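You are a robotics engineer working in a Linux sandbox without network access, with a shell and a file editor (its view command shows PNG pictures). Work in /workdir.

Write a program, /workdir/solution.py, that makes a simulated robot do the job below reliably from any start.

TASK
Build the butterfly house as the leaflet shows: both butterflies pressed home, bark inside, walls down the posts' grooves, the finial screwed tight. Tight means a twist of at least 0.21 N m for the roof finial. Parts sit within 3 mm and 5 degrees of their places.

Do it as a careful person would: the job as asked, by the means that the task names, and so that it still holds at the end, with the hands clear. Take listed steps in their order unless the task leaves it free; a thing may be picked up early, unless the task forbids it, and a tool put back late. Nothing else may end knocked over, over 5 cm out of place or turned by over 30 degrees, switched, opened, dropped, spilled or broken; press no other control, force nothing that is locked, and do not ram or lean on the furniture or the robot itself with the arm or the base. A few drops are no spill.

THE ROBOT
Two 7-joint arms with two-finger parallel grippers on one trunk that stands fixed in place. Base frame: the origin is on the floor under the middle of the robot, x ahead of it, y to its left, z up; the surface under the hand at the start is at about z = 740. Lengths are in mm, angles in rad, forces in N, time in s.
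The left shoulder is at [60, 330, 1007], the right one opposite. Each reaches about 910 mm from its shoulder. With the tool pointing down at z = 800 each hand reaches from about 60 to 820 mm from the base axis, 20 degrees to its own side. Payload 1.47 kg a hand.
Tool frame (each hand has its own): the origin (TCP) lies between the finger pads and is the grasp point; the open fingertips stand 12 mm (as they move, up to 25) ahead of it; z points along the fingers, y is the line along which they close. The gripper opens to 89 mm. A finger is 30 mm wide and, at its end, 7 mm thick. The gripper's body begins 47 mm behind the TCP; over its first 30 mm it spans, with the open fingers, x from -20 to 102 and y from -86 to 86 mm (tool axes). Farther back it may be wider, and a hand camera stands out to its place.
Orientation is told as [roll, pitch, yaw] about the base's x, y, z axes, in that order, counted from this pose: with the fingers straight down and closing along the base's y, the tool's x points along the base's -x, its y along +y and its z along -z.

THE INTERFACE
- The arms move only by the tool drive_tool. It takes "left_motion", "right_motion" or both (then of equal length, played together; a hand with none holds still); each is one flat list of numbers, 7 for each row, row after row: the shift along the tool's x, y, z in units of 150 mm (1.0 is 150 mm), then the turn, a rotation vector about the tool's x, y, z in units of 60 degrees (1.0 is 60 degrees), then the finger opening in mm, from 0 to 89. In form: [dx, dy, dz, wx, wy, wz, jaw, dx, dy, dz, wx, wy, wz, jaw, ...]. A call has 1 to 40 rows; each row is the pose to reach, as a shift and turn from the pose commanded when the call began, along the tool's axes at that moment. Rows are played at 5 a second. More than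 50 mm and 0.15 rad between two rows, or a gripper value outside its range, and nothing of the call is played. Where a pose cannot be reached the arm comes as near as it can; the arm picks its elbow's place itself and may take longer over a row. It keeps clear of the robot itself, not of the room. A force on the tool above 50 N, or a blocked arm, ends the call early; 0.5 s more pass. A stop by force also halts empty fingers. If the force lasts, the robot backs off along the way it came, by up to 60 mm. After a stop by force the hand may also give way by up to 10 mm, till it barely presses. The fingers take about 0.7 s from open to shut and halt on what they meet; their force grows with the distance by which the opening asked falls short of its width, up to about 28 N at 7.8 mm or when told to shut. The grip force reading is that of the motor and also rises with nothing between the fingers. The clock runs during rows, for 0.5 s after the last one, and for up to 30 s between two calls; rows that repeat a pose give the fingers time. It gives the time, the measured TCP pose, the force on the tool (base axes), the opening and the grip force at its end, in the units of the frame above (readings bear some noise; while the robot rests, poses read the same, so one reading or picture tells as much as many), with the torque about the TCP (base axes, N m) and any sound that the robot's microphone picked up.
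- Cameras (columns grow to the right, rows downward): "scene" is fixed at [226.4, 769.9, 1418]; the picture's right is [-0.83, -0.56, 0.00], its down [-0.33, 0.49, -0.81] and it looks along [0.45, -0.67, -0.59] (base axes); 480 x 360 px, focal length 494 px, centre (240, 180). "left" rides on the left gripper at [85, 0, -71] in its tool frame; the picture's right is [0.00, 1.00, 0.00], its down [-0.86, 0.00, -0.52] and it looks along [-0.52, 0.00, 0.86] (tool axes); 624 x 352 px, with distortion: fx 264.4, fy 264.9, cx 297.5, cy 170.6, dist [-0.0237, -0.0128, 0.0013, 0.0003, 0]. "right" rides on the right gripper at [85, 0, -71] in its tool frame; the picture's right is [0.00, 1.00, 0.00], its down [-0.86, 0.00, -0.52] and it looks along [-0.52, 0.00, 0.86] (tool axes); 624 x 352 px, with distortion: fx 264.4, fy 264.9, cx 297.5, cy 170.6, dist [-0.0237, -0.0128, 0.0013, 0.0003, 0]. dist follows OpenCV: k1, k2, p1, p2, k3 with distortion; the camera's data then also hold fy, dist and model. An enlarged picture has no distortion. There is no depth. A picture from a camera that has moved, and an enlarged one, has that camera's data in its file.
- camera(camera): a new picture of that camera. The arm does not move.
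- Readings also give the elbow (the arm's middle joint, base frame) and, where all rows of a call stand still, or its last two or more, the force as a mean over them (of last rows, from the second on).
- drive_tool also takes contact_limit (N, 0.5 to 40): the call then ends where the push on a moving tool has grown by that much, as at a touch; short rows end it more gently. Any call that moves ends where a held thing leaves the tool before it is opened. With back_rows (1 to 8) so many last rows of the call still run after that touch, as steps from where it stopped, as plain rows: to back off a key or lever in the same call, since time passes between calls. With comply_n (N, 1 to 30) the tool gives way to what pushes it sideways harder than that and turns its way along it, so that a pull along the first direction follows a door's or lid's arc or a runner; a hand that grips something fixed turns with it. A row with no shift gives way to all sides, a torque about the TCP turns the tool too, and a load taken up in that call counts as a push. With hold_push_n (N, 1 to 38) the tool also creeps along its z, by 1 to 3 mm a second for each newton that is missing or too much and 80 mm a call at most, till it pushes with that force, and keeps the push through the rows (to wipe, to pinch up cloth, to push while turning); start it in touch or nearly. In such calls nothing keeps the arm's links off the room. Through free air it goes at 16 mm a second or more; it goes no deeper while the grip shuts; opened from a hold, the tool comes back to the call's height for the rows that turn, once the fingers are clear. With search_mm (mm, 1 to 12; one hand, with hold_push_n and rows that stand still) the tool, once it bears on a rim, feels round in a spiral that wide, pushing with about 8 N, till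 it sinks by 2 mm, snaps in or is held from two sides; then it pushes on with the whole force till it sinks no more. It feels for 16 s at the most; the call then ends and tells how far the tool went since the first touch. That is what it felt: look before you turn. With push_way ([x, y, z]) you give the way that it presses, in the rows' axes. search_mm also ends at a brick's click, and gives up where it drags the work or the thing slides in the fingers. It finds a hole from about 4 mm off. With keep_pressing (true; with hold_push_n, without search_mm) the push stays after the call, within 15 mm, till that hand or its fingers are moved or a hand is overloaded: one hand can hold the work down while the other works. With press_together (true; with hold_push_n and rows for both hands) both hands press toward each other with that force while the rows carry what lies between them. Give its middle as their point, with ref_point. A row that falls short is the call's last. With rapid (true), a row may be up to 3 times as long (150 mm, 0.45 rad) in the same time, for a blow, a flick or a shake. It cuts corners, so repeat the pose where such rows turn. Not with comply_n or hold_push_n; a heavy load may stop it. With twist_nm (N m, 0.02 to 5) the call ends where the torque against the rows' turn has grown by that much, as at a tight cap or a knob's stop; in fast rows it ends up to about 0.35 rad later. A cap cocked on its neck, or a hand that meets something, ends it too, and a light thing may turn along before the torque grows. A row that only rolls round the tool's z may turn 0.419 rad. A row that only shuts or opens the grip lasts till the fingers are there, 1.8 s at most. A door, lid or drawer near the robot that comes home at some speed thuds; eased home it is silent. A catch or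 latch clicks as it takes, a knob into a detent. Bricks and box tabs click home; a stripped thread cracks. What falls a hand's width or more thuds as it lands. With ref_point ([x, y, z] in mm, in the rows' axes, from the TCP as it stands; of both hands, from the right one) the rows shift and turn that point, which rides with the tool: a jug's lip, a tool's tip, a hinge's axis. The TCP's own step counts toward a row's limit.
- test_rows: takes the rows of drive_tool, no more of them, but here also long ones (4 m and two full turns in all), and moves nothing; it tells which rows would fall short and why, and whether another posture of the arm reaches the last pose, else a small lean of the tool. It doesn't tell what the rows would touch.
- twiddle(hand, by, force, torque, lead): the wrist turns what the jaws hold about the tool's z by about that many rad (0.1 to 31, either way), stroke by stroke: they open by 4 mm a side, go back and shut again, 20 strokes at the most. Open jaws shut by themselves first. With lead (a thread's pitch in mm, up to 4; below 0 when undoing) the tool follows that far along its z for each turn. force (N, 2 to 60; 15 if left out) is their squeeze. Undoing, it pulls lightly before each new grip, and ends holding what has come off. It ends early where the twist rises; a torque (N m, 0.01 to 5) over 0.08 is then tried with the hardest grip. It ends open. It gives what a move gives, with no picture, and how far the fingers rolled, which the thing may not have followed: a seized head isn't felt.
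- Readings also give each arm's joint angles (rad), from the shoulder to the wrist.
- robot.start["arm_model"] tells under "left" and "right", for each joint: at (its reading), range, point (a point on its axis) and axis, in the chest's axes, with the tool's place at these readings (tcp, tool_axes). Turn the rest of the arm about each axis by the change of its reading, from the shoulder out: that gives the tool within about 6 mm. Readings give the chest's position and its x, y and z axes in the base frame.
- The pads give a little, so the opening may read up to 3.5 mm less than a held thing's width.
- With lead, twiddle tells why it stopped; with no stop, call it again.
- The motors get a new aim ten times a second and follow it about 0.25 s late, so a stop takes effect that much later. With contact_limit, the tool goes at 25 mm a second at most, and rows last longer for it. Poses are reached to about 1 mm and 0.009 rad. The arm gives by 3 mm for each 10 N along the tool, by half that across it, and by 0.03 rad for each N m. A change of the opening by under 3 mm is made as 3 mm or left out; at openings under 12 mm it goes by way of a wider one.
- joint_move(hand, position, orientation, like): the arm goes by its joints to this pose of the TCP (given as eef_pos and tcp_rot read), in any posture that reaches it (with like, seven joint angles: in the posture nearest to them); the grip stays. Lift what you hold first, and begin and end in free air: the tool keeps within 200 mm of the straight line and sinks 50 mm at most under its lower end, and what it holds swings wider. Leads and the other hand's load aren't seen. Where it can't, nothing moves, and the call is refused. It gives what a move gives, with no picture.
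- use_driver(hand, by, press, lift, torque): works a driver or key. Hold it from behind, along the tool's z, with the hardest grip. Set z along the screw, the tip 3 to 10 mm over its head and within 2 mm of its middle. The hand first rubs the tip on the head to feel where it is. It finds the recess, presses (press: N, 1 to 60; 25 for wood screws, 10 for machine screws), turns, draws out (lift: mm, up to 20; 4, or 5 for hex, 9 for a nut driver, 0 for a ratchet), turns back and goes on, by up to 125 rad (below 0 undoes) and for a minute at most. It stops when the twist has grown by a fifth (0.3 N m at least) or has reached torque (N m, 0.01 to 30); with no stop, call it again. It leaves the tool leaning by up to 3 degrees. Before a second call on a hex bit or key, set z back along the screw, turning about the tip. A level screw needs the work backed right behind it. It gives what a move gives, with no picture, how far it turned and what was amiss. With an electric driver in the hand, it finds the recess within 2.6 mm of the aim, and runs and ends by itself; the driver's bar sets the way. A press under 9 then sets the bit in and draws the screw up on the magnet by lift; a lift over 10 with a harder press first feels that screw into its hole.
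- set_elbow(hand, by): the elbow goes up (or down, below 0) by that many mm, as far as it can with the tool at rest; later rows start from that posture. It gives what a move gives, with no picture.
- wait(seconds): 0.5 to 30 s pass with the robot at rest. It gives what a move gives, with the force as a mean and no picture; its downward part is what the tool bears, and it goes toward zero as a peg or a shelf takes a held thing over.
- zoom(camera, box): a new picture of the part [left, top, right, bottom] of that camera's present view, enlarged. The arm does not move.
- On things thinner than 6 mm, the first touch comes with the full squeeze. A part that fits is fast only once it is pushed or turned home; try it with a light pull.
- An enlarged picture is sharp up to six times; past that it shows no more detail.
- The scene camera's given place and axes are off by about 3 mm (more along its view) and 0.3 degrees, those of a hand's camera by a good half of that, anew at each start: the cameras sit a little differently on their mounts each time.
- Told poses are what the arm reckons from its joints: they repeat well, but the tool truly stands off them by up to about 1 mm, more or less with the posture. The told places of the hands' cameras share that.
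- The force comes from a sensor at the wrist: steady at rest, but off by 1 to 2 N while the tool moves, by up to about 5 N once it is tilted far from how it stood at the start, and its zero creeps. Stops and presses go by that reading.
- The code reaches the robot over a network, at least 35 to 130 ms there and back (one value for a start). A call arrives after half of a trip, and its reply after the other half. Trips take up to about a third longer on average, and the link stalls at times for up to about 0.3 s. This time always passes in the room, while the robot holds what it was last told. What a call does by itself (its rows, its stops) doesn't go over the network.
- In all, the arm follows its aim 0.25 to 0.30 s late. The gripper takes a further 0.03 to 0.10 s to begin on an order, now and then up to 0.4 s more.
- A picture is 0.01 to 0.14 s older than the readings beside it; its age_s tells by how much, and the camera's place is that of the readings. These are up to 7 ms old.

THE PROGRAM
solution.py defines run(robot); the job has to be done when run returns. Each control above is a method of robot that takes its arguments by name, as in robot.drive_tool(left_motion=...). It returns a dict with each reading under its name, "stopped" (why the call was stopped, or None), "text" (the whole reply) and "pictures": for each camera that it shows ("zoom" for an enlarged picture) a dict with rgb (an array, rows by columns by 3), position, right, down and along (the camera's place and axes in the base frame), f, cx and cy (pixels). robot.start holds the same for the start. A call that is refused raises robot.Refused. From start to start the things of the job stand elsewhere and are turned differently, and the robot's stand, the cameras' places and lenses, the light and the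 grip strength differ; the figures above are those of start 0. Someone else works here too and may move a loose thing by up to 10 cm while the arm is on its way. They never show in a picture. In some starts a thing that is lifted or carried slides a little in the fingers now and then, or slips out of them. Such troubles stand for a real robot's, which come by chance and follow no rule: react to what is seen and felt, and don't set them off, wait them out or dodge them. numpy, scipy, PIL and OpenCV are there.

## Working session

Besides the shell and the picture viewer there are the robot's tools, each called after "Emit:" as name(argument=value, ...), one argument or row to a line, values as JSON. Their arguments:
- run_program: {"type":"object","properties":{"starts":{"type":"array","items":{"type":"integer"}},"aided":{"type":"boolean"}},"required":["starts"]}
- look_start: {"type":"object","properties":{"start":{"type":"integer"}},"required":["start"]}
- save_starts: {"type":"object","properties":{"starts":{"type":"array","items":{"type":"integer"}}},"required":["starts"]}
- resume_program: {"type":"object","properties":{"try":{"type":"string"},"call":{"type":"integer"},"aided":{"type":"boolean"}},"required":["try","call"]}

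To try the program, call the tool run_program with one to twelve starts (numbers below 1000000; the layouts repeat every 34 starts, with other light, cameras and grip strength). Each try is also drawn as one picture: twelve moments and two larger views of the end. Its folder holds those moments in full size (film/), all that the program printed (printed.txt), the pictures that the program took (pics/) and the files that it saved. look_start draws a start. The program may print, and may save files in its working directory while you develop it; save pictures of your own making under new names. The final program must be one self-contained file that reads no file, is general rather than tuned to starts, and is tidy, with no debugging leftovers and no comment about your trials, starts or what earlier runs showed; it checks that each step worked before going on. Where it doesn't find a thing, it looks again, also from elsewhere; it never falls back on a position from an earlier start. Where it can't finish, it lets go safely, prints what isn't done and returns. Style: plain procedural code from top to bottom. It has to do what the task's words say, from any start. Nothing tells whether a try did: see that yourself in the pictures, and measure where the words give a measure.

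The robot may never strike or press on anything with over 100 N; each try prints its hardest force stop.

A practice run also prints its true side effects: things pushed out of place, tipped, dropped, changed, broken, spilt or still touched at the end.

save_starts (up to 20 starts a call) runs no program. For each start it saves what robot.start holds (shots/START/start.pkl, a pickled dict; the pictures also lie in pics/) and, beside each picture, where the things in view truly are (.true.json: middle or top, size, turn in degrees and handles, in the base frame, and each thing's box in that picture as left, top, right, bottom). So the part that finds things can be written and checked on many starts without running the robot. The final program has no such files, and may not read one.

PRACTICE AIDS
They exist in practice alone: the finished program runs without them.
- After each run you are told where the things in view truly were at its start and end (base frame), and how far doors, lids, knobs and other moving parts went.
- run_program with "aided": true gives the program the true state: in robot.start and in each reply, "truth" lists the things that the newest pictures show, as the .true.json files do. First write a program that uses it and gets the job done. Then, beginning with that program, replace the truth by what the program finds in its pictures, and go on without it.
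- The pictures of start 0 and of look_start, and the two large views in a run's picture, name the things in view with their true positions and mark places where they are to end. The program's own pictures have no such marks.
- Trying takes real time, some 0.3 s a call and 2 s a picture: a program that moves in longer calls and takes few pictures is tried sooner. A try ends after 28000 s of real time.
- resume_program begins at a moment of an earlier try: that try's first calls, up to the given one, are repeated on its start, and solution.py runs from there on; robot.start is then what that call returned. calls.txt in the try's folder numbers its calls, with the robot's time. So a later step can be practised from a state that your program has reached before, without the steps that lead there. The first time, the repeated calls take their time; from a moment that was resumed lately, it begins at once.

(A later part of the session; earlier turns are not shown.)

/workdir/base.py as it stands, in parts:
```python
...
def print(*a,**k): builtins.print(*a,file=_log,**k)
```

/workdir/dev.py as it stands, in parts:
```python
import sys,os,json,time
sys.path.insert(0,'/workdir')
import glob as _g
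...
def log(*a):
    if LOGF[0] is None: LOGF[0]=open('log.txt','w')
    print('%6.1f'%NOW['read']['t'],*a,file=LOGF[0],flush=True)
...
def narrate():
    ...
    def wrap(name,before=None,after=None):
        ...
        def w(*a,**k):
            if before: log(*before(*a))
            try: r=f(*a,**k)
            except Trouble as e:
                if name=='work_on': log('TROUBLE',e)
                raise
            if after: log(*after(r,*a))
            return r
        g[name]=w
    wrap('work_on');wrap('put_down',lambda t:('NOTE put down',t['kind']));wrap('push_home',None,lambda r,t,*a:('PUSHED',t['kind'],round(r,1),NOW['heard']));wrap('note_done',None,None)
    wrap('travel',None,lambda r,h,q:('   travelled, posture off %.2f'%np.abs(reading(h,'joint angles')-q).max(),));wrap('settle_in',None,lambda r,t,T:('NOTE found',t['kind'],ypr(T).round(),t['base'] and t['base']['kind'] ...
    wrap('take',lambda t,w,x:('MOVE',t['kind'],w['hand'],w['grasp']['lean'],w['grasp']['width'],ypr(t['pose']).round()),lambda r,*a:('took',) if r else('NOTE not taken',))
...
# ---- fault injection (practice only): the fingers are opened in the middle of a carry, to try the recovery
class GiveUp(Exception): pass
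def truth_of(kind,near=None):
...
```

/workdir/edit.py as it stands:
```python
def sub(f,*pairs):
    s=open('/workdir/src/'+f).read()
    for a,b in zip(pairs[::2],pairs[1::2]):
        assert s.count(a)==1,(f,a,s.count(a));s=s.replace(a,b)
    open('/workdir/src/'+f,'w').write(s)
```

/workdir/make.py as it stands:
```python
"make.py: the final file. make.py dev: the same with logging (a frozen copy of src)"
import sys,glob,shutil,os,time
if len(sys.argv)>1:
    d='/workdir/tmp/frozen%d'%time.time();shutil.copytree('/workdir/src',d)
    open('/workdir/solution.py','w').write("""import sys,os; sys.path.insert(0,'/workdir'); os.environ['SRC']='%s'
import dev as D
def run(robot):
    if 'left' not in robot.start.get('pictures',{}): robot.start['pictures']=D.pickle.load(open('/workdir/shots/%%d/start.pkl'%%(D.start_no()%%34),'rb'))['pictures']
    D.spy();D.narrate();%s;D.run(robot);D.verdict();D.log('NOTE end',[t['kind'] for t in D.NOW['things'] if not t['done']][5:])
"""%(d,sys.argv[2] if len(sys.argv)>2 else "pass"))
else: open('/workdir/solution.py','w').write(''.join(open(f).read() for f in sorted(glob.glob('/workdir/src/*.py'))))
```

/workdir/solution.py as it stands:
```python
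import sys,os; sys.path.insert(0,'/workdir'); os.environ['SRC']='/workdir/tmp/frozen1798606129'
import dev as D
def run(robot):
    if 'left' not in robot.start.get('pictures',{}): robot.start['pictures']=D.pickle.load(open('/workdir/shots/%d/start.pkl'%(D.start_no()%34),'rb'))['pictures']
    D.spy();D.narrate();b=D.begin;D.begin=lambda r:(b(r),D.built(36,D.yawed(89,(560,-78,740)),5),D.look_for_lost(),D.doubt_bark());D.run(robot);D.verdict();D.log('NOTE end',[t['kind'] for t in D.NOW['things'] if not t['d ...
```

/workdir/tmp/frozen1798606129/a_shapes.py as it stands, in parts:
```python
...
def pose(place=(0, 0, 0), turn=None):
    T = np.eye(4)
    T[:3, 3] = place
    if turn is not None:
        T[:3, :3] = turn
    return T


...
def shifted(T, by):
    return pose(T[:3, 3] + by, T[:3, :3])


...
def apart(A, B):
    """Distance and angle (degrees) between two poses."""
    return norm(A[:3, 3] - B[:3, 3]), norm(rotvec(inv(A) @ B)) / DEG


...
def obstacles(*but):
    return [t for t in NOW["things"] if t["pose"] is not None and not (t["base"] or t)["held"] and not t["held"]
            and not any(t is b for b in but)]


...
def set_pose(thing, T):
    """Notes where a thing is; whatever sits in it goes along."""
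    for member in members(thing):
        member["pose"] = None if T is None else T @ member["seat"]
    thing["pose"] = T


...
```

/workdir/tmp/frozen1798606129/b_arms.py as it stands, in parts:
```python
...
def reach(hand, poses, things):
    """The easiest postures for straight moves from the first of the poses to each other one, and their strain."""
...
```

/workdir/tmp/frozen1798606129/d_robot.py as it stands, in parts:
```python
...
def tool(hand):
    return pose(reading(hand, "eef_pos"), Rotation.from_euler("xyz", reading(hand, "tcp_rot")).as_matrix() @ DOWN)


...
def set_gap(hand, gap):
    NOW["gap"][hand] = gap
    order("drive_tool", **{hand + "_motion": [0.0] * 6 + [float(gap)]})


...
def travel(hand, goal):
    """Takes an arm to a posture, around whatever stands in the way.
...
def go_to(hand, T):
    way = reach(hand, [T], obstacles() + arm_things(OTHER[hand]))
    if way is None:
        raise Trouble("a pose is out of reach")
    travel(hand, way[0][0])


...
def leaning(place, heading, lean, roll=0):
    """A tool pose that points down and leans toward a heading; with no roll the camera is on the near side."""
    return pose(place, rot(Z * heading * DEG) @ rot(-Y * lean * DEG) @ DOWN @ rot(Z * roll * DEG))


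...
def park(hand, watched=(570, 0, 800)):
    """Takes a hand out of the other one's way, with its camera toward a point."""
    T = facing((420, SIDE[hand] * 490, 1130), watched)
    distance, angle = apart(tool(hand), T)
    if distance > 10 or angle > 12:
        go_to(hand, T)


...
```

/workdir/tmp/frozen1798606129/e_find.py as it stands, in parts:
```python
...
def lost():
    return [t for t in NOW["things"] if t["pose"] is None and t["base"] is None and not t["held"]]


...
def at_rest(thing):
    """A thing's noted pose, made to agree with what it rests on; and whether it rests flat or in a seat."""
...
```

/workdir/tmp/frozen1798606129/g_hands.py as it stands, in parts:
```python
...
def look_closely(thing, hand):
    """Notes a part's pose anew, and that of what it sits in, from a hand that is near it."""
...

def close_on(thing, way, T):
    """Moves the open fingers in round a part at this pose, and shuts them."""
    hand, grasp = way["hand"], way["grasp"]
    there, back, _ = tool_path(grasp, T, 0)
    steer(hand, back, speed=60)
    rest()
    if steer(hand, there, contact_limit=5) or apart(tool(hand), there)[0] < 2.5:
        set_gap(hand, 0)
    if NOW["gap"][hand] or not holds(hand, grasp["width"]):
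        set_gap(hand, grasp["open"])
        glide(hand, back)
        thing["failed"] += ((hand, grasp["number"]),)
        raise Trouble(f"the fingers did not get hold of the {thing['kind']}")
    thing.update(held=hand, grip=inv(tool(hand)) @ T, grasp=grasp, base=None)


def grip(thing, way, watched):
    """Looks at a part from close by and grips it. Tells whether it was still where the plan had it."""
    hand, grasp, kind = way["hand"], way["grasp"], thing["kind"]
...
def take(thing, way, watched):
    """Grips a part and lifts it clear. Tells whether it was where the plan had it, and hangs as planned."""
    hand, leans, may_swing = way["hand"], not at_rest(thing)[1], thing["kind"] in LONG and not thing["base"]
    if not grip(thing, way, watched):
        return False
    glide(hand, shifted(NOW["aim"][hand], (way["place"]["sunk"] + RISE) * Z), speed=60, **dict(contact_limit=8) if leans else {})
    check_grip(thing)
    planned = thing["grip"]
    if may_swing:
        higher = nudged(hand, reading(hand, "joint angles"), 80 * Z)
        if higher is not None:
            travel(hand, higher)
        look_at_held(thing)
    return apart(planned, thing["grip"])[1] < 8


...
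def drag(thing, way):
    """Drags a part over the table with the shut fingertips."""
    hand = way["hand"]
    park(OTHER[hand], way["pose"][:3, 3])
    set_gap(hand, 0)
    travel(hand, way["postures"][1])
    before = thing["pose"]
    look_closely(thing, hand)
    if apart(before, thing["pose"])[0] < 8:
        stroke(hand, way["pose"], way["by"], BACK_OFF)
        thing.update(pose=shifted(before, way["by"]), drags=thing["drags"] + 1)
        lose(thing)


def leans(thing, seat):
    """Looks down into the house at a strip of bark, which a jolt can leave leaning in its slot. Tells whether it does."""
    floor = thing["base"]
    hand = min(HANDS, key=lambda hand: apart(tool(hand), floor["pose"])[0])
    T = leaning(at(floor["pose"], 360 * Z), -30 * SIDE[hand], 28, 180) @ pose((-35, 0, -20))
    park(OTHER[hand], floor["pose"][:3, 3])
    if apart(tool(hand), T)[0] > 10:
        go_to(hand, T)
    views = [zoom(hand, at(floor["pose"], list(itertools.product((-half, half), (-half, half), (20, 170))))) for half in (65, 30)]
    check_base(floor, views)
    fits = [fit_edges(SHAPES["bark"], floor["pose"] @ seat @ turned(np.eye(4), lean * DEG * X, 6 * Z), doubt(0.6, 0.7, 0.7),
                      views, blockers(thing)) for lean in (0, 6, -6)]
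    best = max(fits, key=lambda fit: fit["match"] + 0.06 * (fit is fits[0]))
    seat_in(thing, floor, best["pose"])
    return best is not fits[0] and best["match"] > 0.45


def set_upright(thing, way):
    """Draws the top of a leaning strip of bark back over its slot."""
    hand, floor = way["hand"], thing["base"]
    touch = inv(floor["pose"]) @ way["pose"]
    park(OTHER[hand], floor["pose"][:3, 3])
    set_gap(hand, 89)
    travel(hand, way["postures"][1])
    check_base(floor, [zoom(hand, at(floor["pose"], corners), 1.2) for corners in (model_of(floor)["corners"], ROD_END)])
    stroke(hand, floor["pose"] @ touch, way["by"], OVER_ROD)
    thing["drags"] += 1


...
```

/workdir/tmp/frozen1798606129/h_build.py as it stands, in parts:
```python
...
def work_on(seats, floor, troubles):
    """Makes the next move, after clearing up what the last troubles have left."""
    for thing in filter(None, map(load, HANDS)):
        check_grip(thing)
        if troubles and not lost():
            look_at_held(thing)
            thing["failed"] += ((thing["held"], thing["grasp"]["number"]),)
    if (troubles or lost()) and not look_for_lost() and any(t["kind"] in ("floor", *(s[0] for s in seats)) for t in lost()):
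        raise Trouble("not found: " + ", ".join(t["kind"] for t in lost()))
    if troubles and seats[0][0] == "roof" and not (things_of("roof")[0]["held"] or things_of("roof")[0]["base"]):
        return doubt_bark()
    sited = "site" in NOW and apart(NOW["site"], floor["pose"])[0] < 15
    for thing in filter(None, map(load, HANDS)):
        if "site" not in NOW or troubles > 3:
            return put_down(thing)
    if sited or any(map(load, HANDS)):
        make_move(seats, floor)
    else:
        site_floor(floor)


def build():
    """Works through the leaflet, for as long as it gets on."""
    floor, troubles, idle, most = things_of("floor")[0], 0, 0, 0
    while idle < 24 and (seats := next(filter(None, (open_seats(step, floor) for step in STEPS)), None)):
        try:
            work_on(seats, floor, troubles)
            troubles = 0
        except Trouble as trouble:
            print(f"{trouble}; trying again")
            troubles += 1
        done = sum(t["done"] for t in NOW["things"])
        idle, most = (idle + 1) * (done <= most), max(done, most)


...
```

```bash
cd /workdir; cat > tmp/e1.py <<'EOF'
import sys; sys.path.insert(0,'/workdir')
from edit import sub
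sub('g_hands.py',
'''    hand, leans, may_swing = way["hand"], not at_rest(thing)[1], thing["kind"] in LONG and not thing["base"]
''','''    hand, may_swing = way["hand"], thing["kind"] in LONG and not thing["base"]
    care = {} if at_rest(thing)[1] else dict(contact_limit=8)
''',
'''RISE) * Z), speed=60, **dict(contact_limit=8) if leans else {})''','''RISE) * Z), speed=60, **care)''',
'''def close_on(thing, way, T):''','''def note_failure(thing, hand, grasp):
    """Makes the next plans shun a grasp."""
    thing["failed"] += ((hand, grasp["number"]),)


def close_on(thing, way, T):''',
'''        thing["failed"] += ((hand, grasp["number"]),)
        raise''','''        note_failure(thing, hand, grasp)
        raise''',
'''    set_gap(hand, grasp["open"])
    travel(hand, way["postures"][1])
    views = look_closely(thing, hand)
''','''    set_gap(hand, grasp["open"])
    try:
        travel(hand, way["postures"][1])
    except Trouble:
        if not lost():
            note_failure(thing, hand, grasp)
        raise
    views = look_closely(thing, hand)
''',
'''    hand = way["hand"]
    park(OTHER[hand], way["pose"][:3, 3])
''','''    hand = way["hand"]
    thing["drags"] += 1
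    park(OTHER[hand], way["pose"][:3, 3])
''',
'''        thing.update(pose=shifted(before, way["by"]), drags=thing["drags"] + 1)
''','''        set_pose(thing, shifted(before, way["by"]))
''',
'''    touch = inv(floor["pose"]) @ way["pose"]
''','''    touch = inv(floor["pose"]) @ way["pose"]
    thing["drags"] += 1
''',
'''way["by"], OVER_ROD)
    thing["drags"] += 1
''','''way["by"], OVER_ROD)
''',
'''    hand = min(HANDS, key=lambda hand: apart(tool(hand), floor["pose"])[0])
    T = leaning(at(floor["pose"], 360 * Z), -30 * SIDE[hand], 28, 180) @ pose((-35, 0, -20))
    park(OTHER[hand], floor["pose"][:3, 3])
    if apart(tool(hand), T)[0] > 10:
        go_to(hand, T)
''','''    stands = {hand: leaning(at(floor["pose"], 360 * Z), -30 * SIDE[hand], 28, 180) @ pose((-35, 0, -20)) for hand in HANDS}
    hand = min(HANDS, key=lambda hand: (not reach(hand, [stands[hand]], obstacles()), apart(tool(hand), floor["pose"])[0]))
    park(OTHER[hand], floor["pose"][:3, 3])
    if apart(tool(hand), stands[hand])[0] > 10:
        go_to(hand, stands[hand])
''')
sub('h_build.py',
'''            thing["failed"] += ((thing["held"], thing["grasp"]["number"]),)
''','''            note_failure(thing, thing["held"], thing["grasp"])
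''',
'''        except Trouble as trouble:
            print''','''        except Exception as trouble:
            print''')
EOF
python tmp/e1.py
python - <<'EOF'
s=open('/workdir/dev.py').read()
s=s.replace("class GiveUp(Exception)","class GiveUp(BaseException)")
s=s.replace("""                if name=='work_on': log('TROUBLE',e)
                raise
""","""                if name=='work_on': log('TROUBLE',e)
                raise
            except Exception:
                import traceback
                if name=='work_on': log('TROUBLE BUG',traceback.format_exc())
                raise
""")
open('/workdir/dev.py','w').write(s)
EOF
cat > tmp/reachall.py <<'EOF'
import sys; sys.path.insert(0,'/workdir')
from dev import *
for x in (450,490,550,620,680,740):
    print(x,[''.join(h[0] if reach(h,[leaning((x,y,1100),-30*SIDE[h],28,180)@pose((-35,0,-20))],[]) else '-' for h in HANDS) for y in range(-400,401,100)])
EOF
OMP_NUM_THREADS=1 python tmp/reachall.py; (time ./allsmoke.sh 0 1 2 3 4 5 6 7) 2>&1 | tail -14
```

```text
450 ['-r', '-r', 'lr', 'lr', 'lr', 'lr', 'lr', 'l-', 'l-']
490 ['-r', '-r', 'lr', 'lr', 'lr', 'lr', 'lr', 'l-', 'l-']
550 ['-r', '-r', 'lr', 'lr', 'lr', 'lr', 'lr', 'l-', 'l-']
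620 ['-r', '-r', 'lr', 'lr', 'lr', 'lr', 'lr', 'l-', 'l-']
680 ['-r', '-r', '-r', 'lr', 'lr', 'lr', 'l-', 'l-', 'l-']
740 ['-r', '-r', '-r', '-r', 'lr', 'l-', 'l-', 'l-', 'l-']
0 46s sim 488 []
2 63s sim 544 []
1 113s sim 567 []
3 50s sim 481 []
4 74s sim 482 []
6 65s sim 509 []
5 122s sim 574 []
7 73s sim 538 []

real	5m29.972s
user	9m59.380s
sys	0m2.037s
```

```bash
cd /workdir
python make.py dev "D.start_no()>100 and D.inject({'floor':.1,'cup':.15,'butterfly':.2,'bark':.3,'post':.25,'wall':.35,'roof':.3,'finial':.3},most=4,cases=False)"; cat solution.py; cat brief.sh
```

```text
import sys,os; sys.path.insert(0,'/workdir'); os.environ['SRC']='/workdir/tmp/frozen1798615770'
import dev as D
def run(robot):
    if 'left' not in robot.start.get('pictures',{}): robot.start['pictures']=D.pickle.load(open('/workdir/shots/%d/start.pkl'%(D.start_no()%34),'rb'))['pictures']
    D.spy();D.narrate();D.start_no()>100 and D.inject({'floor':.1,'cup':.15,'butterfly':.2,'bark':.3,'post':.25,'wall':.35,'roof':.3,'finial':.3},most=4,cases=False);D.run(robot);D.verdict();D.log('NOTE end',[t['kind'] for t in D.NOW['things'] if not t['done']][5:])
#!/bin/bash
# brief.sh RUNPREFIX : troubles and verdicts
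for d in runs/$1_start*; do echo "== $d $(tail -1 $d/log.txt | cut -c1-60)"; grep -E "TROUBLE|VERDICT|TWIDDLE|put down|thud|crack" $d/log.txt | sed -E "s/ f \[.*m \[[^]]*\]//; s/TROUBLE //; s/ +/ /g" | cut -c1-${2:-170} | head -${3:-14}; done
```

Emit:
run_program(
  starts=[35,41,36,110,113,116,121,124],
  aided=true,
)

```text
start 35: the program ran to its end; ended at 1806 s after 1244 calls; force stops 0; side effects: none; picture: runs/030_start35/film.png
truly, at the start (base frame, mm): butterfly house floor middle [672.0, 60.0, 862.0], turned 90.0 degrees; grooved corner post middle [476.0, 302.0, 829.0], turned 104.0 degrees; grooved corner post middle [487.0, 254.0, 829.0], turned 104.0 degrees; grooved corner post middle [499.0, 205.0, 829.0], turned -166.0 degrees; grooved corner post middle [511.0, 156.0, 829.0], turned -166.0 degrees; plain back wall middle [822.0, 311.0, 821.0], turned -108.0 degrees; one-slot side wall middle [727.0, 342.0, 821.0], turned -108.0 degrees; one-slot side wall middle [789.0, 212.0, 821.0], turned -108.0 degrees; three-slot front wall middle [694.0, 243.0, 821.0], turned -108.0 degrees; bark strip middle [495.0, -27.0, 810.0], turned -102.0 degrees; bark strip middle [485.0, -76.0, 810.0], turned -102.0 degrees; butterfly house roof middle [700.0, -100.0, 774.0], turned -90.0 degrees; copper nectar cup middle [811.0, -202.0, 754.0], turned -87.0 degrees; roof finial middle [529.0, 67.0, 754.0], turned 64.0 degrees; orange stem butterfly middle [576.0, -229.0, 752.0], turned 80.0 degrees; blue stem butterfly middle [700.0, -262.0, 752.0], turned -123.0 degrees
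truly, at the end (base frame, mm): butterfly house floor middle [633.0, 68.0, 862.0], turned 110.0 degrees; grooved corner post middle [660.0, 30.0, 830.0], turned 110.0 degrees; grooved corner post middle [575.0, -1.0, 829.0], turned 22.0 degrees; grooved corner post middle [544.0, 83.0, 829.0], turned -69.0 degrees; grooved corner post middle [628.0, 115.0, 829.0], turned -162.0 degrees; plain back wall middle [559.0, 42.0, 835.0], turned -69.0 degrees; one-slot side wall middle [618.0, 15.0, 835.0], turned -160.0 degrees; one-slot side wall middle [586.0, 99.0, 835.0], turned -160.0 degrees; bark strip middle [595.0, 75.0, 810.0], turned 110.0 degrees; butterfly house roof middle [602.0, 57.0, 937.0], turned -159.0 degrees; copper nectar cup middle [694.0, 91.0, 762.0], turned 59.0 degrees; roof finial middle [602.0, 57.0, 992.0], turned -6.0 degrees; orange stem butterfly middle [720.0, 45.0, 779.0], turned 111.0 degrees; blue stem butterfly middle [683.0, 143.0, 779.0], turned 109.0 degrees
The butterfly house is built.

start 41: the program ran to its end; ended at 1756 s after 1283 calls; force stops 0; side effects: none; picture: runs/030_start41/film.png
truly, at the start (base frame, mm): butterfly house floor middle [733.0, 97.0, 862.0], turned -173.0 degrees; grooved corner post middle [457.0, 412.0, 829.0], turned 104.0 degrees; grooved corner post middle [469.0, 363.0, 829.0], turned 104.0 degrees; grooved corner post middle [481.0, 314.0, 829.0], turned -166.0 degrees; grooved corner post middle [493.0, 266.0, 829.0], turned -166.0 degrees; plain back wall middle [703.0, 425.0, 821.0], turned -69.0 degrees; one-slot side wall middle [609.0, 388.0, 821.0], turned -69.0 degrees; one-slot side wall middle [740.0, 328.0, 821.0], turned -69.0 degrees; three-slot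 front wall middle [647.0, 292.0, 821.0], turned -69.0 degrees; bark strip middle [510.0, -65.0, 810.0], turned -90.0 degrees; bark strip middle [510.0, -115.0, 810.0], turned -90.0 degrees; butterfly house roof middle [706.0, -139.0, 774.0], turned 162.0 degrees; copper nectar cup middle [751.0, -341.0, 754.0], turned 8.0 degrees; roof finial middle [445.0, 112.0, 754.0], turned -47.0 degrees; orange stem butterfly middle [435.0, -233.0, 752.0], turned 155.0 degrees; blue stem butterfly middle [574.0, 100.0, 752.0], turned 25.0 degrees
truly, at the end (base frame, mm): butterfly house floor middle [585.0, 100.0, 862.0], turned 90.0 degrees; grooved corner post middle [506.0, 56.0, 829.0], turned 0.0 degrees; grooved corner post middle [597.0, 56.0, 829.0], turned 90.0 degrees; grooved corner post middle [596.0, 146.0, 829.0], turned 180.0 degrees; grooved corner post middle [507.0, 146.0, 829.0], turned -91.0 degrees; plain back wall middle [507.0, 101.0, 835.0], turned -90.0 degrees; one-slot side wall middle [552.0, 56.0, 835.0], turned 180.0 degrees; one-slot side wall middle [552.0, 146.0, 835.0], turned 180.0 degrees; bark strip middle [552.0, 119.0, 810.0], turned -90.0 degrees; bark strip middle [552.0, 82.0, 810.0], turned -90.0 degrees; butterfly house roof middle [551.0, 101.0, 937.0], turned -180.0 degrees; copper nectar cup middle [650.0, 100.0, 762.0], turned 179.0 degrees; roof finial middle [552.0, 100.0, 992.0], turned 115.0 degrees; orange stem butterfly middle [658.0, 48.0, 779.0], turned 89.0 degrees; blue stem butterfly middle [658.0, 152.0, 779.0], turned 90.0 degrees; post rack middle [475.0, 339.0, 750.0], turned -76.0 degrees
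the arm stopped on its way; trying again
the orange butterfly slipped out of the fingers; trying again
the finial has to be brought to its place anew; trying again
The butterfly house is built.

start 36: the program ran to its end; ended at 1924 s after 1401 calls; force stops 1, the hardest at 50 N; side effects: none; picture: runs/030_start36/film.png
truly, at the start (base frame, mm): butterfly house floor middle [738.0, -106.0, 862.0], turned 177.0 degrees; grooved corner post middle [556.0, 257.0, 829.0], turned 85.0 degrees; grooved corner post middle [551.0, 207.0, 829.0], turned 85.0 degrees; grooved corner post middle [547.0, 157.0, 829.0], turned 175.0 degrees; grooved corner post middle [542.0, 107.0, 829.0], turned 175.0 degrees; plain back wall middle [819.0, 198.0, 821.0], turned -92.0 degrees; one-slot side wall middle [719.0, 202.0, 821.0], turned -92.0 degrees; one-slot side wall middle [815.0, 94.0, 821.0], turned -92.0 degrees; three-slot front wall middle [715.0, 98.0, 821.0], turned -92.0 degrees; bark strip middle [470.0, -274.0, 810.0], turned -87.0 degrees; bark strip middle [473.0, -324.0, 810.0], turned -87.0 degrees; butterfly house roof middle [734.0, -333.0, 774.0], turned -93.0 degrees; copper nectar cup middle [462.0, -105.0, 754.0], turned -57.0 degrees; roof finial middle [596.0, -526.0, 754.0], turned -16.0 degrees; orange stem butterfly middle [620.0, -417.0, 752.0], turned -110.0 degrees; blue stem butterfly middle [600.0, -197.0, 752.0], turned -16.0 degrees
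truly, at the end (base frame, mm): butterfly house floor middle [597.0, -82.0, 862.0], turned 89.0 degrees; grooved corner post middle [610.0, -37.0, 829.0], turned 179.0 degrees; grooved corner post middle [518.0, -125.0, 829.0], turned -1.0 degrees; grooved corner post middle [520.0, -35.0, 829.0], turned -91.0 degrees; grooved corner post middle [608.0, -127.0, 829.0], turned 90.0 degrees; plain back wall middle [519.0, -80.0, 835.0], turned 89.0 degrees; one-slot side wall middle [564.0, -125.0, 835.0], turned -1.0 degrees; one-slot side wall middle [565.0, -36.0, 835.0], turned 179.0 degrees; bark strip middle [564.0, -100.0, 810.0], turned -91.0 degrees; butterfly house roof middle [564.0, -81.0, 937.0], turned 179.0 degrees; copper nectar cup middle [662.0, -83.0, 762.0], turned 82.0 degrees; roof finial middle [564.0, -81.0, 992.0], turned 62.0 degrees; orange stem butterfly middle [669.0, -135.0, 779.0], turned 89.0 degrees; blue stem butterfly middle [671.0, -31.0, 779.0], turned 89.0 degrees; bark rack middle [473.0, -365.0, 750.0], turned -88.0 degrees
the arm stopped on its way; trying again
the post slipped out of the fingers; trying again
the arm stopped on its way; trying again
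the back wall slipped out of the fingers; trying again
The butterfly house is built.

start 110: the program ran to its end; ended at 2964 s after 2734 calls; force stops 0; side effects: none; picture: runs/030_start110/film.png
truly, at the start (base frame, mm): butterfly house floor middle [670.0, -1.0, 862.0], turned -88.0 degrees; grooved corner post middle [519.0, 282.0, 829.0], turned 93.0 degrees; grooved corner post middle [522.0, 232.0, 829.0], turned 93.0 degrees; grooved corner post middle [524.0, 182.0, 829.0], turned -177.0 degrees; grooved corner post middle [527.0, 132.0, 829.0], turned -177.0 degrees; plain back wall middle [774.0, 292.0, 821.0], turned -62.0 degrees; one-slot side wall middle [686.0, 246.0, 821.0], turned -62.0 degrees; one-slot side wall middle [822.0, 200.0, 821.0], turned -62.0 degrees; three-slot front wall middle [734.0, 154.0, 821.0], turned -62.0 degrees; bark strip middle [474.0, -189.0, 810.0], turned -85.0 degrees; bark strip middle [479.0, -239.0, 810.0], turned -85.0 degrees; butterfly house roof middle [700.0, -239.0, 774.0], turned 7.0 degrees; copper nectar cup middle [563.0, -444.0, 754.0], turned 59.0 degrees; roof finial middle [485.0, -103.0, 754.0], turned -158.0 degrees; orange stem butterfly middle [597.0, -167.0, 752.0], turned -90.0 degrees; blue stem butterfly middle [526.0, -2.0, 752.0], turned -172.0 degrees
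truly, at the end (base frame, mm): butterfly house floor middle [515.0, 27.0, 862.0], turned -89.0 degrees; grooved corner post middle [594.0, -17.0, 829.0], turned 90.0 degrees; grooved corner post middle [504.0, -18.0, 829.0], turned 1.0 degrees; grooved corner post middle [502.0, 71.0, 829.0], turned -89.0 degrees; grooved corner post middle [593.0, 74.0, 829.0], turned -179.0 degrees; plain back wall middle [594.0, 28.0, 835.0], turned -89.0 degrees; one-slot side wall middle [547.0, 73.0, 835.0], turned -179.0 degrees; one-slot side wall middle [827.0, 62.0, 743.0], turned -83.0 degrees; three-slot front wall middle [734.0, 154.0, 821.0], turned -62.0 degrees; bark strip middle [549.0, 9.0, 810.0], turned 91.0 degrees; bark strip middle [548.0, 47.0, 810.0], turned 91.0 degrees; butterfly house roof middle [700.0, -239.0, 774.0], turned 7.0 degrees; copper nectar cup middle [451.0, 26.0, 762.0], turned 103.0 degrees; roof finial middle [461.0, -113.0, 754.0], turned -165.0 degrees; orange stem butterfly middle [441.0, 77.0, 779.0], turned -89.0 degrees; blue stem butterfly middle [443.0, -26.0, 779.0], turned -89.0 degrees
the arm stopped on its way; trying again
the arm stopped on its way; trying again
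the arm stopped on its way; trying again
the orange butterfly slipped out of the fingers; trying again
the fingers did not get hold of the blue butterfly; trying again
the arm stopped on its way; trying again
the arm stopped on its way; trying again
the blue butterfly slipped out of the fingers; trying again
the arm stopped on its way; trying again
the bark slipped out of the fingers; trying again
the arm stopped on its way; trying again
the bark slipped out of the fingers; trying again
the arm stopped on its way; trying again
the bark slipped out of the fingers; trying again
the post is not where it was; trying again
the arm stopped on its way; trying again
the arm stopped on its way; trying again
the arm stopped on its way; trying again
the arm stopped on its way; trying again
the fingers did not get hold of the post; trying again
the arm stopped on its way; trying again
the fingers did not get hold of the post; trying again
the post is not where it was; trying again
the post is not where it was; trying again
the arm stopped on its way; trying again
the side wall slipped out of the fingers; trying again
the arm stopped on its way; trying again
the side wall slipped out of the fingers; trying again
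no part can be brought to its seat; trying again
no part can be brought to its seat; trying again
no part can be brought to its seat; trying again
no part can be brought to its seat; trying again
no part can be brought to its seat; trying again
no part can be brought to its seat; trying again
no part can be brought to its seat; trying again
no part can be brought to its seat; trying again
no part can be brought to its seat; trying again
no part can be brought to its seat; trying again
no part can be brought to its seat; trying again
no part can be brought to its seat; trying again
Not done: side wall, front wall, roof, finial

start 113: the program ran to its end; ended at 1929 s after 1434 calls; force stops 0; side effects: none; picture: runs/030_start113/film.png
truly, at the start (base frame, mm): butterfly house floor middle [688.0, 72.0, 862.0], turned -177.0 degrees; grooved corner post middle [544.0, 318.0, 829.0], turned 59.0 degrees; grooved corner post middle [518.0, 275.0, 829.0], turned 59.0 degrees; grooved corner post middle [492.0, 232.0, 829.0], turned 149.0 degrees; grooved corner post middle [466.0, 190.0, 829.0], turned 149.0 degrees; plain back wall middle [815.0, 383.0, 821.0], turned -63.0 degrees; one-slot side wall middle [726.0, 338.0, 821.0], turned -63.0 degrees; one-slot side wall middle [862.0, 291.0, 821.0], turned -63.0 degrees; three-slot front wall middle [773.0, 245.0, 821.0], turned -63.0 degrees; bark strip middle [518.0, -135.0, 810.0], turned -89.0 degrees; bark strip middle [518.0, -185.0, 810.0], turned -89.0 degrees; butterfly house roof middle [661.0, -192.0, 774.0], turned 77.0 degrees; copper nectar cup middle [749.0, -344.0, 754.0], turned 78.0 degrees; roof finial middle [533.0, -59.0, 754.0], turned -94.0 degrees; orange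 stem butterfly middle [458.0, 56.0, 752.0], turned 134.0 degrees; blue stem butterfly middle [629.0, -367.0, 752.0], turned 80.0 degrees
truly, at the end (base frame, mm): butterfly house floor middle [567.0, 7.0, 862.0], turned 90.0 degrees; grooved corner post middle [488.0, -38.0, 829.0], turned 1.0 degrees; grooved corner post middle [579.0, 52.0, 829.0], turned 180.0 degrees; grooved corner post middle [489.0, 52.0, 829.0], turned -91.0 degrees; grooved corner post middle [579.0, -38.0, 829.0], turned 90.0 degrees; one-slot side wall middle [534.0, -37.0, 835.0], turned 0.0 degrees; one-slot side wall middle [534.0, 52.0, 835.0], turned 180.0 degrees; bark strip middle [534.0, 26.0, 810.0], turned 90.0 degrees; bark strip middle [534.0, -11.0, 810.0], turned -90.0 degrees; butterfly house roof middle [534.0, 7.0, 937.0], turned -180.0 degrees; copper nectar cup middle [632.0, 8.0, 762.0], turned 177.0 degrees; roof finial middle [534.0, 7.0, 992.0], turned 171.0 degrees; orange stem butterfly middle [640.0, -45.0, 779.0], turned 90.0 degrees; blue stem butterfly middle [640.0, 59.0, 779.0], turned 90.0 degrees
the arm stopped on its way; trying again
the floor slipped out of the fingers; trying again
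the floor is not where it was; trying again
the arm stopped on its way; trying again
the orange butterfly slipped out of the fingers; trying again
the arm stopped on its way; trying again
the bark slipped out of the fingers; trying again
the arm stopped on its way; trying again
the bark slipped out of the fingers; trying again
The butterfly house is built.

start 116: the program ran to its end; ended at 3007 s after 2666 calls; force stops 0; side effects: none; picture: runs/030_start116/film.png
truly, at the start (base frame, mm): butterfly house floor middle [664.0, 7.0, 862.0], turned 160.0 degrees; grooved corner post middle [457.0, 331.0, 829.0], turned 116.0 degrees; grooved corner post middle [478.0, 286.0, 829.0], turned 116.0 degrees; grooved corner post middle [500.0, 241.0, 829.0], turned -154.0 degrees; grooved corner post middle [522.0, 196.0, 829.0], turned -154.0 degrees; plain back wall middle [808.0, 303.0, 821.0], turned -103.0 degrees; one-slot side wall middle [710.0, 325.0, 821.0], turned -103.0 degrees; one-slot side wall middle [785.0, 202.0, 821.0], turned -103.0 degrees; three-slot front wall middle [687.0, 224.0, 821.0], turned -103.0 degrees; bark strip middle [557.0, -165.0, 810.0], turned -92.0 degrees; bark strip middle [555.0, -214.0, 810.0], turned -92.0 degrees; butterfly house roof middle [703.0, -237.0, 774.0], turned -89.0 degrees; copper nectar cup middle [823.0, -161.0, 754.0], turned 75.0 degrees; roof finial middle [448.0, -281.0, 754.0], turned -125.0 degrees; orange stem butterfly middle [517.0, -15.0, 752.0], turned -159.0 degrees; blue stem butterfly middle [671.0, -386.0, 752.0], turned -97.0 degrees
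truly, at the end (base frame, mm): butterfly house floor middle [564.0, -36.0, 862.0], turned 90.0 degrees; grooved corner post middle [576.0, -81.0, 829.0], turned 90.0 degrees; grooved corner post middle [486.0, 10.0, 829.0], turned 180.0 degrees; grooved corner post middle [485.0, -80.0, 829.0], turned -1.0 degrees; grooved corner post middle [576.0, 9.0, 829.0], turned 180.0 degrees; plain back wall middle [485.0, -36.0, 835.0], turned -90.0 degrees; one-slot side wall middle [712.0, 324.0, 821.0], turned -103.0 degrees; one-slot side wall middle [531.0, -81.0, 835.0], turned 180.0 degrees; three-slot front wall middle [690.0, 224.0, 821.0], turned -103.0 degrees; bark strip middle [531.0, -17.0, 810.0], turned 90.0 degrees; bark strip middle [531.0, -54.0, 810.0], turned -90.0 degrees; butterfly house roof middle [703.0, -237.0, 774.0], turned -89.0 degrees; copper nectar cup middle [629.0, -36.0, 762.0], turned 163.0 degrees; roof finial middle [414.0, -331.0, 754.0], turned 61.0 degrees; orange stem butterfly middle [636.0, -88.0, 779.0], turned 90.0 degrees; blue stem butterfly middle [637.0, 16.0, 779.0], turned 89.0 degrees
the arm stopped on its way; trying again
the orange butterfly slipped out of the fingers; trying again
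the floor is not where it was; trying again
the arm stopped on its way; trying again
the post slipped out of the fingers; trying again
the arm stopped on its way; trying again
the post slipped out of the fingers; trying again
the arm stopped on its way; trying again
the side wall slipped out of the fingers; trying again
the side wall would not go in; trying again
the side wall would not go in; trying again
the side wall would not go in; trying again
the side wall would not go in; trying again
the side wall would not go in; trying again
the side wall would not go in; trying again
the side wall would not go in; trying again
the side wall would not go in; trying again
the side wall would not go in; trying again
the side wall would not go in; trying again
the side wall would not go in; trying again
the side wall would not go in; trying again
Not done: side wall, front wall, roof, finial

start 121: the program ran to its end; ended at 2519 s after 2146 calls; force stops 0; side effects: none; picture: runs/030_start121/film.png
truly, at the start (base frame, mm): butterfly house floor middle [692.0, 168.0, 862.0], turned 95.0 degrees; grooved corner post middle [495.0, 426.0, 829.0], turned 106.0 degrees; grooved corner post middle [509.0, 378.0, 829.0], turned 106.0 degrees; grooved corner post middle [522.0, 330.0, 829.0], turned -164.0 degrees; grooved corner post middle [536.0, 281.0, 829.0], turned -164.0 degrees; plain back wall middle [721.0, 433.0, 821.0], turned -85.0 degrees; one-slot side wall middle [622.0, 425.0, 821.0], turned -85.0 degrees; one-slot side wall middle [730.0, 330.0, 821.0], turned -85.0 degrees; three-slot front wall middle [630.0, 321.0, 821.0], turned -85.0 degrees; bark strip middle [496.0, 26.0, 810.0], turned -89.0 degrees; bark strip middle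 [497.0, -24.0, 810.0], turned -89.0 degrees; butterfly house roof middle [702.0, -79.0, 774.0], turned -151.0 degrees; copper nectar cup middle [770.0, -280.0, 754.0], turned -54.0 degrees; roof finial middle [605.0, -222.0, 754.0], turned 83.0 degrees; orange stem butterfly middle [518.0, 215.0, 752.0], turned 4.0 degrees; blue stem butterfly middle [589.0, -306.0, 752.0], turned 13.0 degrees
truly, at the end (base frame, mm): butterfly house floor middle [610.0, 137.0, 862.0], turned 87.0 degrees; grooved corner post middle [530.0, 97.0, 829.0], turned -3.0 degrees; grooved corner post middle [620.0, 92.0, 829.0], turned 87.0 degrees; grooved corner post middle [535.0, 186.0, 829.0], turned -93.0 degrees; grooved corner post middle [625.0, 181.0, 829.0], turned 177.0 degrees; plain back wall middle [532.0, 141.0, 835.0], turned 87.0 degrees; one-slot side wall middle [575.0, 94.0, 835.0], turned 177.0 degrees; one-slot side wall middle [580.0, 183.0, 835.0], turned 177.0 degrees; bark strip middle [578.0, 158.0, 810.0], turned -93.0 degrees; bark strip middle [576.0, 120.0, 810.0], turned -93.0 degrees; butterfly house roof middle [577.0, 139.0, 937.0], turned 177.0 degrees; copper nectar cup middle [675.0, 134.0, 762.0], turned -2.0 degrees; roof finial middle [577.0, 139.0, 992.0], turned -30.0 degrees; orange stem butterfly middle [680.0, 81.0, 779.0], turned 86.0 degrees; blue stem butterfly middle [686.0, 185.0, 779.0], turned 87.0 degrees; post rack middle [515.0, 353.0, 750.0], turned -74.0 degrees
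the arm stopped on its way; trying again
the bark slipped out of the fingers; trying again
the arm stopped on its way; trying again
the side wall slipped out of the fingers; trying again
the arm stopped on its way; trying again
the back wall slipped out of the fingers; trying again
the back wall would not go in; trying again
the back wall would not go in; trying again
the back wall would not go in; trying again
the back wall would not go in; trying again
the arm stopped on its way; trying again
the front wall slipped out of the fingers; trying again
The butterfly house is built.

start 124: the program ran to its end; ended at 1625 s after 1459 calls; force stops 0; side effects: none; picture: runs/030_start124/film.png
truly, at the start (base frame, mm): butterfly house floor middle [711.0, -39.0, 862.0], turned -162.0 degrees; grooved corner post middle [604.0, 350.0, 829.0], turned 99.0 degrees; grooved corner post middle [611.0, 301.0, 829.0], turned 99.0 degrees; grooved corner post middle [619.0, 251.0, 829.0], turned -171.0 degrees; grooved corner post middle [626.0, 202.0, 829.0], turned -171.0 degrees; plain back wall middle [818.0, 318.0, 821.0], turned -70.0 degrees; one-slot side wall middle [725.0, 283.0, 821.0], turned -70.0 degrees; one-slot side wall middle [855.0, 220.0, 821.0], turned -70.0 degrees; three-slot front wall middle [761.0, 186.0, 821.0], turned -70.0 degrees; bark strip middle [510.0, -165.0, 810.0], turned -90.0 degrees; bark strip middle [510.0, -215.0, 810.0], turned -90.0 degrees; butterfly house roof middle [723.0, -326.0, 774.0], turned -137.0 degrees; copper nectar cup middle [436.0, -258.0, 754.0], turned -81.0 degrees; roof finial middle [573.0, -414.0, 754.0], turned -159.0 degrees; orange stem butterfly middle [494.0, -449.0,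 752.0], turned -31.0 degrees; blue stem butterfly middle [474.0, -118.0, 752.0], turned 160.0 degrees
truly, at the end (base frame, mm): butterfly house floor middle [565.0, 11.0, 862.0], turned 90.0 degrees; grooved corner post middle [487.0, -33.0, 829.0], turned -1.0 degrees; grooved corner post middle [577.0, -34.0, 829.0], turned 90.0 degrees; grooved corner post middle [577.0, 56.0, 829.0], turned 180.0 degrees; grooved corner post middle [487.0, 57.0, 829.0], turned -91.0 degrees; plain back wall middle [813.0, 187.0, 763.0], turned 23.0 degrees; one-slot side wall middle [532.0, -34.0, 835.0], turned 180.0 degrees; one-slot side wall middle [532.0, 57.0, 835.0], turned 180.0 degrees; three-slot front wall middle [757.0, 184.0, 821.0], turned -70.0 degrees; bark strip middle [532.0, -7.0, 810.0], turned -90.0 degrees; bark strip middle [532.0, 31.0, 810.0], turned 90.0 degrees; butterfly house roof middle [723.0, -326.0, 774.0], turned -137.0 degrees; copper nectar cup middle [630.0, 11.0, 762.0], turned -145.0 degrees; roof finial middle [573.0, -414.0, 754.0], turned -159.0 degrees; orange stem butterfly middle [638.0, -41.0, 779.0], turned 90.0 degrees; blue stem butterfly middle [638.0, 63.0, 779.0], turned 90.0 degrees
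the arm stopped on its way; trying again
the bark slipped out of the fingers; trying again
the arm stopped on its way; trying again
the post slipped out of the fingers; trying again
the arm stopped on its way; trying again
the back wall slipped out of the fingers; trying again
no part can be brought to its seat; trying again
no part can be brought to its seat; trying again
no part can be brought to its seat; trying again
no part can be brought to its seat; trying again
no part can be brought to its seat; trying again
no part can be brought to its seat; trying again
no part can be brought to its seat; trying again
no part can be brought to its seat; trying again
no part can be brought to its seat; trying again
no part can be brought to its seat; trying again
no part can be brought to its seat; trying again
Not done: back wall, front wall, roof, finial
```

```bash
cd /workdir; ./brief.sh 030 200 60 | grep -v -E "no part can|would not go in" | cut -c1-190; grep -h -E "NOTE (drag|hand|right|leans True)" runs/030_*/log.txt
```

```text
== runs/030_start110 2963.8 NOTE end ['bark rack', 'post rack', 'roof', 'finial']
 250.3 the arm stopped on its way
 280.8 the arm stopped on its way
 397.3 #336 drive r at [445.1 60.9 982.2] gap 45.6 {'heard': 'thud'}
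 401.9 the arm stopped on its way
 401.9 the orange butterfly slipped out of the fingers
 468.8 the fingers did not get hold of the blue butterfly
 482.6 the arm stopped on its way
 487.6 NOTE put down blue butterfly
 546.4 the arm stopped on its way
 546.4 the blue butterfly slipped out of the fingers
 992.6 #902 drive r at [ 570.3 -77. 1064.1] gap 52.1 {'heard': 'thud'}
 997.1 the arm stopped on its way
 997.1 the bark slipped out of the fingers
1052.0 #970 drive {'contact_limit': 10} r at [ 533.9 30.5 1067.4] gap 0.8 the held thing left the tool; the commanded {'heard': 'thud'}
1054.2 the arm stopped on its way
1054.2 the bark slipped out of the fingers
1096.3 the arm stopped on its way
1096.3 the bark slipped out of the fingers
1537.4 the post is not where it was
1755.8 the arm stopped on its way
1774.9 the arm stopped on its way
1849.8 the arm stopped on its way
1868.7 the arm stopped on its way
1925.0 the fingers did not get hold of the post
1971.1 the arm stopped on its way
2022.3 the fingers did not get hold of the post
2201.2 the post is not where it was
2237.7 the post is not where it was
2353.9 #2154 drive l at [ 616.5 241.6 1042.5] gap 88.9 {'heard': 'thud'}
2358.7 the arm stopped on its way
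2358.7 the side wall slipped out of the fingers
2404.8 #2216 drive l at [680.5 12.9 990.3] gap 88.9 {'heard': 'thud'}
2411.3 the arm stopped on its way
2411.3 the side wall slipped out of the fingers
2963.8 VERDICT seen 11 of 15; off: [('bark', [-0.4, 0.3, -0.5], 180, 2964), ('side wall', [-0.4, -0.2, 0.5], 180, 2964)]
== runs/030_start113 1928.7 NOTE end []
 93.9 the arm stopped on its way
 93.9 the floor slipped out of the fingers
 175.5 the floor is not where it was
 468.4 the arm stopped on its way
 468.4 the orange butterfly slipped out of the fingers
 749.6 the arm stopped on its way
 749.6 the bark slipped out of the fingers
 797.9 the arm stopped on its way
 797.9 the bark slipped out of the fingers
1916.5 TWIDDLE twist 0.280
1928.7 VERDICT seen 15 of 15; off: [('bark', [1.0, 0.0, -0.5], 180, 1929)]
== runs/030_start116 3006.9 NOTE end ['bark rack', 'post rack', 'roof', 'finial']
 112.0 #66 drive r at [ 477.8 -240.3 983.2] gap 59.1 {'heard': 'thud'}
 116.7 the arm stopped on its way
 116.7 the orange butterfly slipped out of the fingers
 203.4 the floor is not where it was
 854.0 #673 drive l at [ 487.8 58.5 1018.5] gap 32.0 {'heard': 'thud'}
 861.4 the arm stopped on its way
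 861.4 the post slipped out of the fingers
 975.3 the arm stopped on its way
 975.3 the post slipped out of the fingers
1267.2 #1040 drive l at [ 645.3 -30.3 1125.8] gap 88.8 {'heard': 'thud'}
1272.0 the arm stopped on its way
1272.0 the side wall slipped out of the fingers
2192.3 NOTE put down side wall
3006.9 VERDICT seen 11 of 15; off: []
== runs/030_start121 2518.8 NOTE end []
 609.6 the arm stopped on its way
 609.6 the bark slipped out of the fingers
1045.2 #893 drive l at [ 633.9 277.3 1094.8] gap 88.7 {'heard': 'thud'}
1050.2 the arm stopped on its way
1050.2 the side wall slipped out of the fingers
1085.9 #948 drive l at [ 581.7 240.8 1137.7] gap 88.7 {'heard': 'thud'}
1090.5 the arm stopped on its way
1090.5 the back wall slipped out of the fingers
1482.2 NOTE put down back wall
1830.7 NOTE put down side wall
1951.0 #1826 drive l at [ 635.5 272.6 1022.5] gap 88.7 {'heard': 'thud'}
1955.7 the arm stopped on its way
1955.7 the front wall slipped out of the fingers
2505.4 TWIDDLE twist 0.320
2518.8 VERDICT seen 15 of 15; off: [('side wall', [-0.6, -0.6, 0.5], 180, 2519), ('front wall', [0.6, 0.0, 0.5], 180, 2519)]
== runs/030_start124 1624.4 NOTE end ['bark rack', 'post rack', 'roof', 'finial']
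 491.1 #390 drive l at [ 631.3 -59.4 1015.5] gap 52.0 {'heard': 'thud'}
 495.6 the arm stopped on its way
 495.6 the bark slipped out of the fingers
 855.5 the arm stopped on its way
 855.5 the post slipped out of the fingers
1221.6 the arm stopped on its way
1221.6 the back wall slipped out of the fingers
1624.4 VERDICT seen 11 of 15; off: []
== runs/030_start35 1805.3 NOTE end []
1790.0 TWIDDLE twist 0.320
1805.3 VERDICT seen 15 of 15; off: []
== runs/030_start36 1924.1 NOTE end []
 740.5 the arm stopped on its way
 740.5 the post slipped out of the fingers
1269.0 #1004 wait {'seconds': 0.5} l at [ 456. -23.4 1123.3] gap 0.0 {'heard': 'thud', 'stops so far': '1, the hardest at 50 N'}
1270.8 the arm stopped on its way
1270.8 the back wall slipped out of the fingers
1912.3 TWIDDLE twist 0.300
1924.1 VERDICT seen 15 of 15; off: [('back wall', [0.6, 0.0, 0.5], 180, 1924)]
== runs/030_start41 1755.8 NOTE end []
 320.1 #230 drive r at [ 557. -505.9 882. ] gap 15.7 the held thing left the tool; the commanded {'heard': 'thud'}
 320.1 the arm stopped on its way
 320.1 the orange butterfly slipped out of the fingers
1425.6 the finial has to be brought to its place anew
1742.3 TWIDDLE twist 0.310
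1755.8 VERDICT seen 15 of 15; off: []
 241.0 NOTE hand over orange butterfly right 80 0 33.5
 441.9 NOTE hand over blue butterfly left 80 0 33.5
 544.5 NOTE hand over blue butterfly left 80 0 33.5
 576.4 NOTE hand over blue butterfly left 80 0 33.5
 606.9 NOTE handed
 673.9 NOTE drag orange butterfly left [-22.  39.   0.]
 732.2 NOTE drag orange butterfly right [-22.  39.   0.]
 845.3 NOTE hand over orange butterfly right 105 0 33.5
 879.7 NOTE handed
2193.3 NOTE drag post right [-50.  87.   0.]
2210.4 NOTE drag post right [-49.  49.   0.]
 947.3 NOTE hand over bark right 130 35 40
 976.1 NOTE handed
1033.7 NOTE leans True [18.1 -0.5  8.2 90.   0.   6.6]
1033.7 NOTE right left [ -0.4 -13.5   0.7] 1.4
 370.4 NOTE hand over orange butterfly left 100 0 33.5
 406.1 NOTE handed
1406.4 NOTE drag side wall left [-35. -61.   0.]
1489.2 NOTE hand over side wall left 110 0 80
1516.0 NOTE handed
1711.8 NOTE hand over side wall right 0 90 80
1742.0 NOTE handed
1744.8 NOTE hand over side wall left 90 10 80
1760.3 NOTE handed
1951.7 NOTE hand over side wall right 10 90 80
1970.6 NOTE handed
1973.3 NOTE hand over side wall left 90 10 80
1990.7 NOTE handed
2278.2 NOTE hand over side wall right 90 0 80
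2302.0 NOTE handed
1619.1 NOTE drag side wall left [32. 32.  0.]
1663.9 NOTE drag side wall left [39. 22.  0.]
1708.5 NOTE drag side wall left [39. 22.  0.]
1751.9 NOTE drag side wall left [39. 22.  0.]
2001.5 NOTE hand over front wall right 130 0 80
2059.9 NOTE handed
 332.5 NOTE hand over blue butterfly right 80 0 33.5
 352.9 NOTE handed
 505.5 NOTE drag bark right [ 43. -12.   0.]
 557.5 NOTE drag bark right [ 87. -50.   0.]
 882.6 NOTE drag post left [-12.  43.   0.]
1470.9 NOTE hand over front wall right 30 90 80
1495.0 NOTE handed
1499.9 NOTE hand over front wall left 90 0 80
1515.0 NOTE handed
 360.1 NOTE hand over orange butterfly right 80 0 33.5
 382.2 NOTE handed
```

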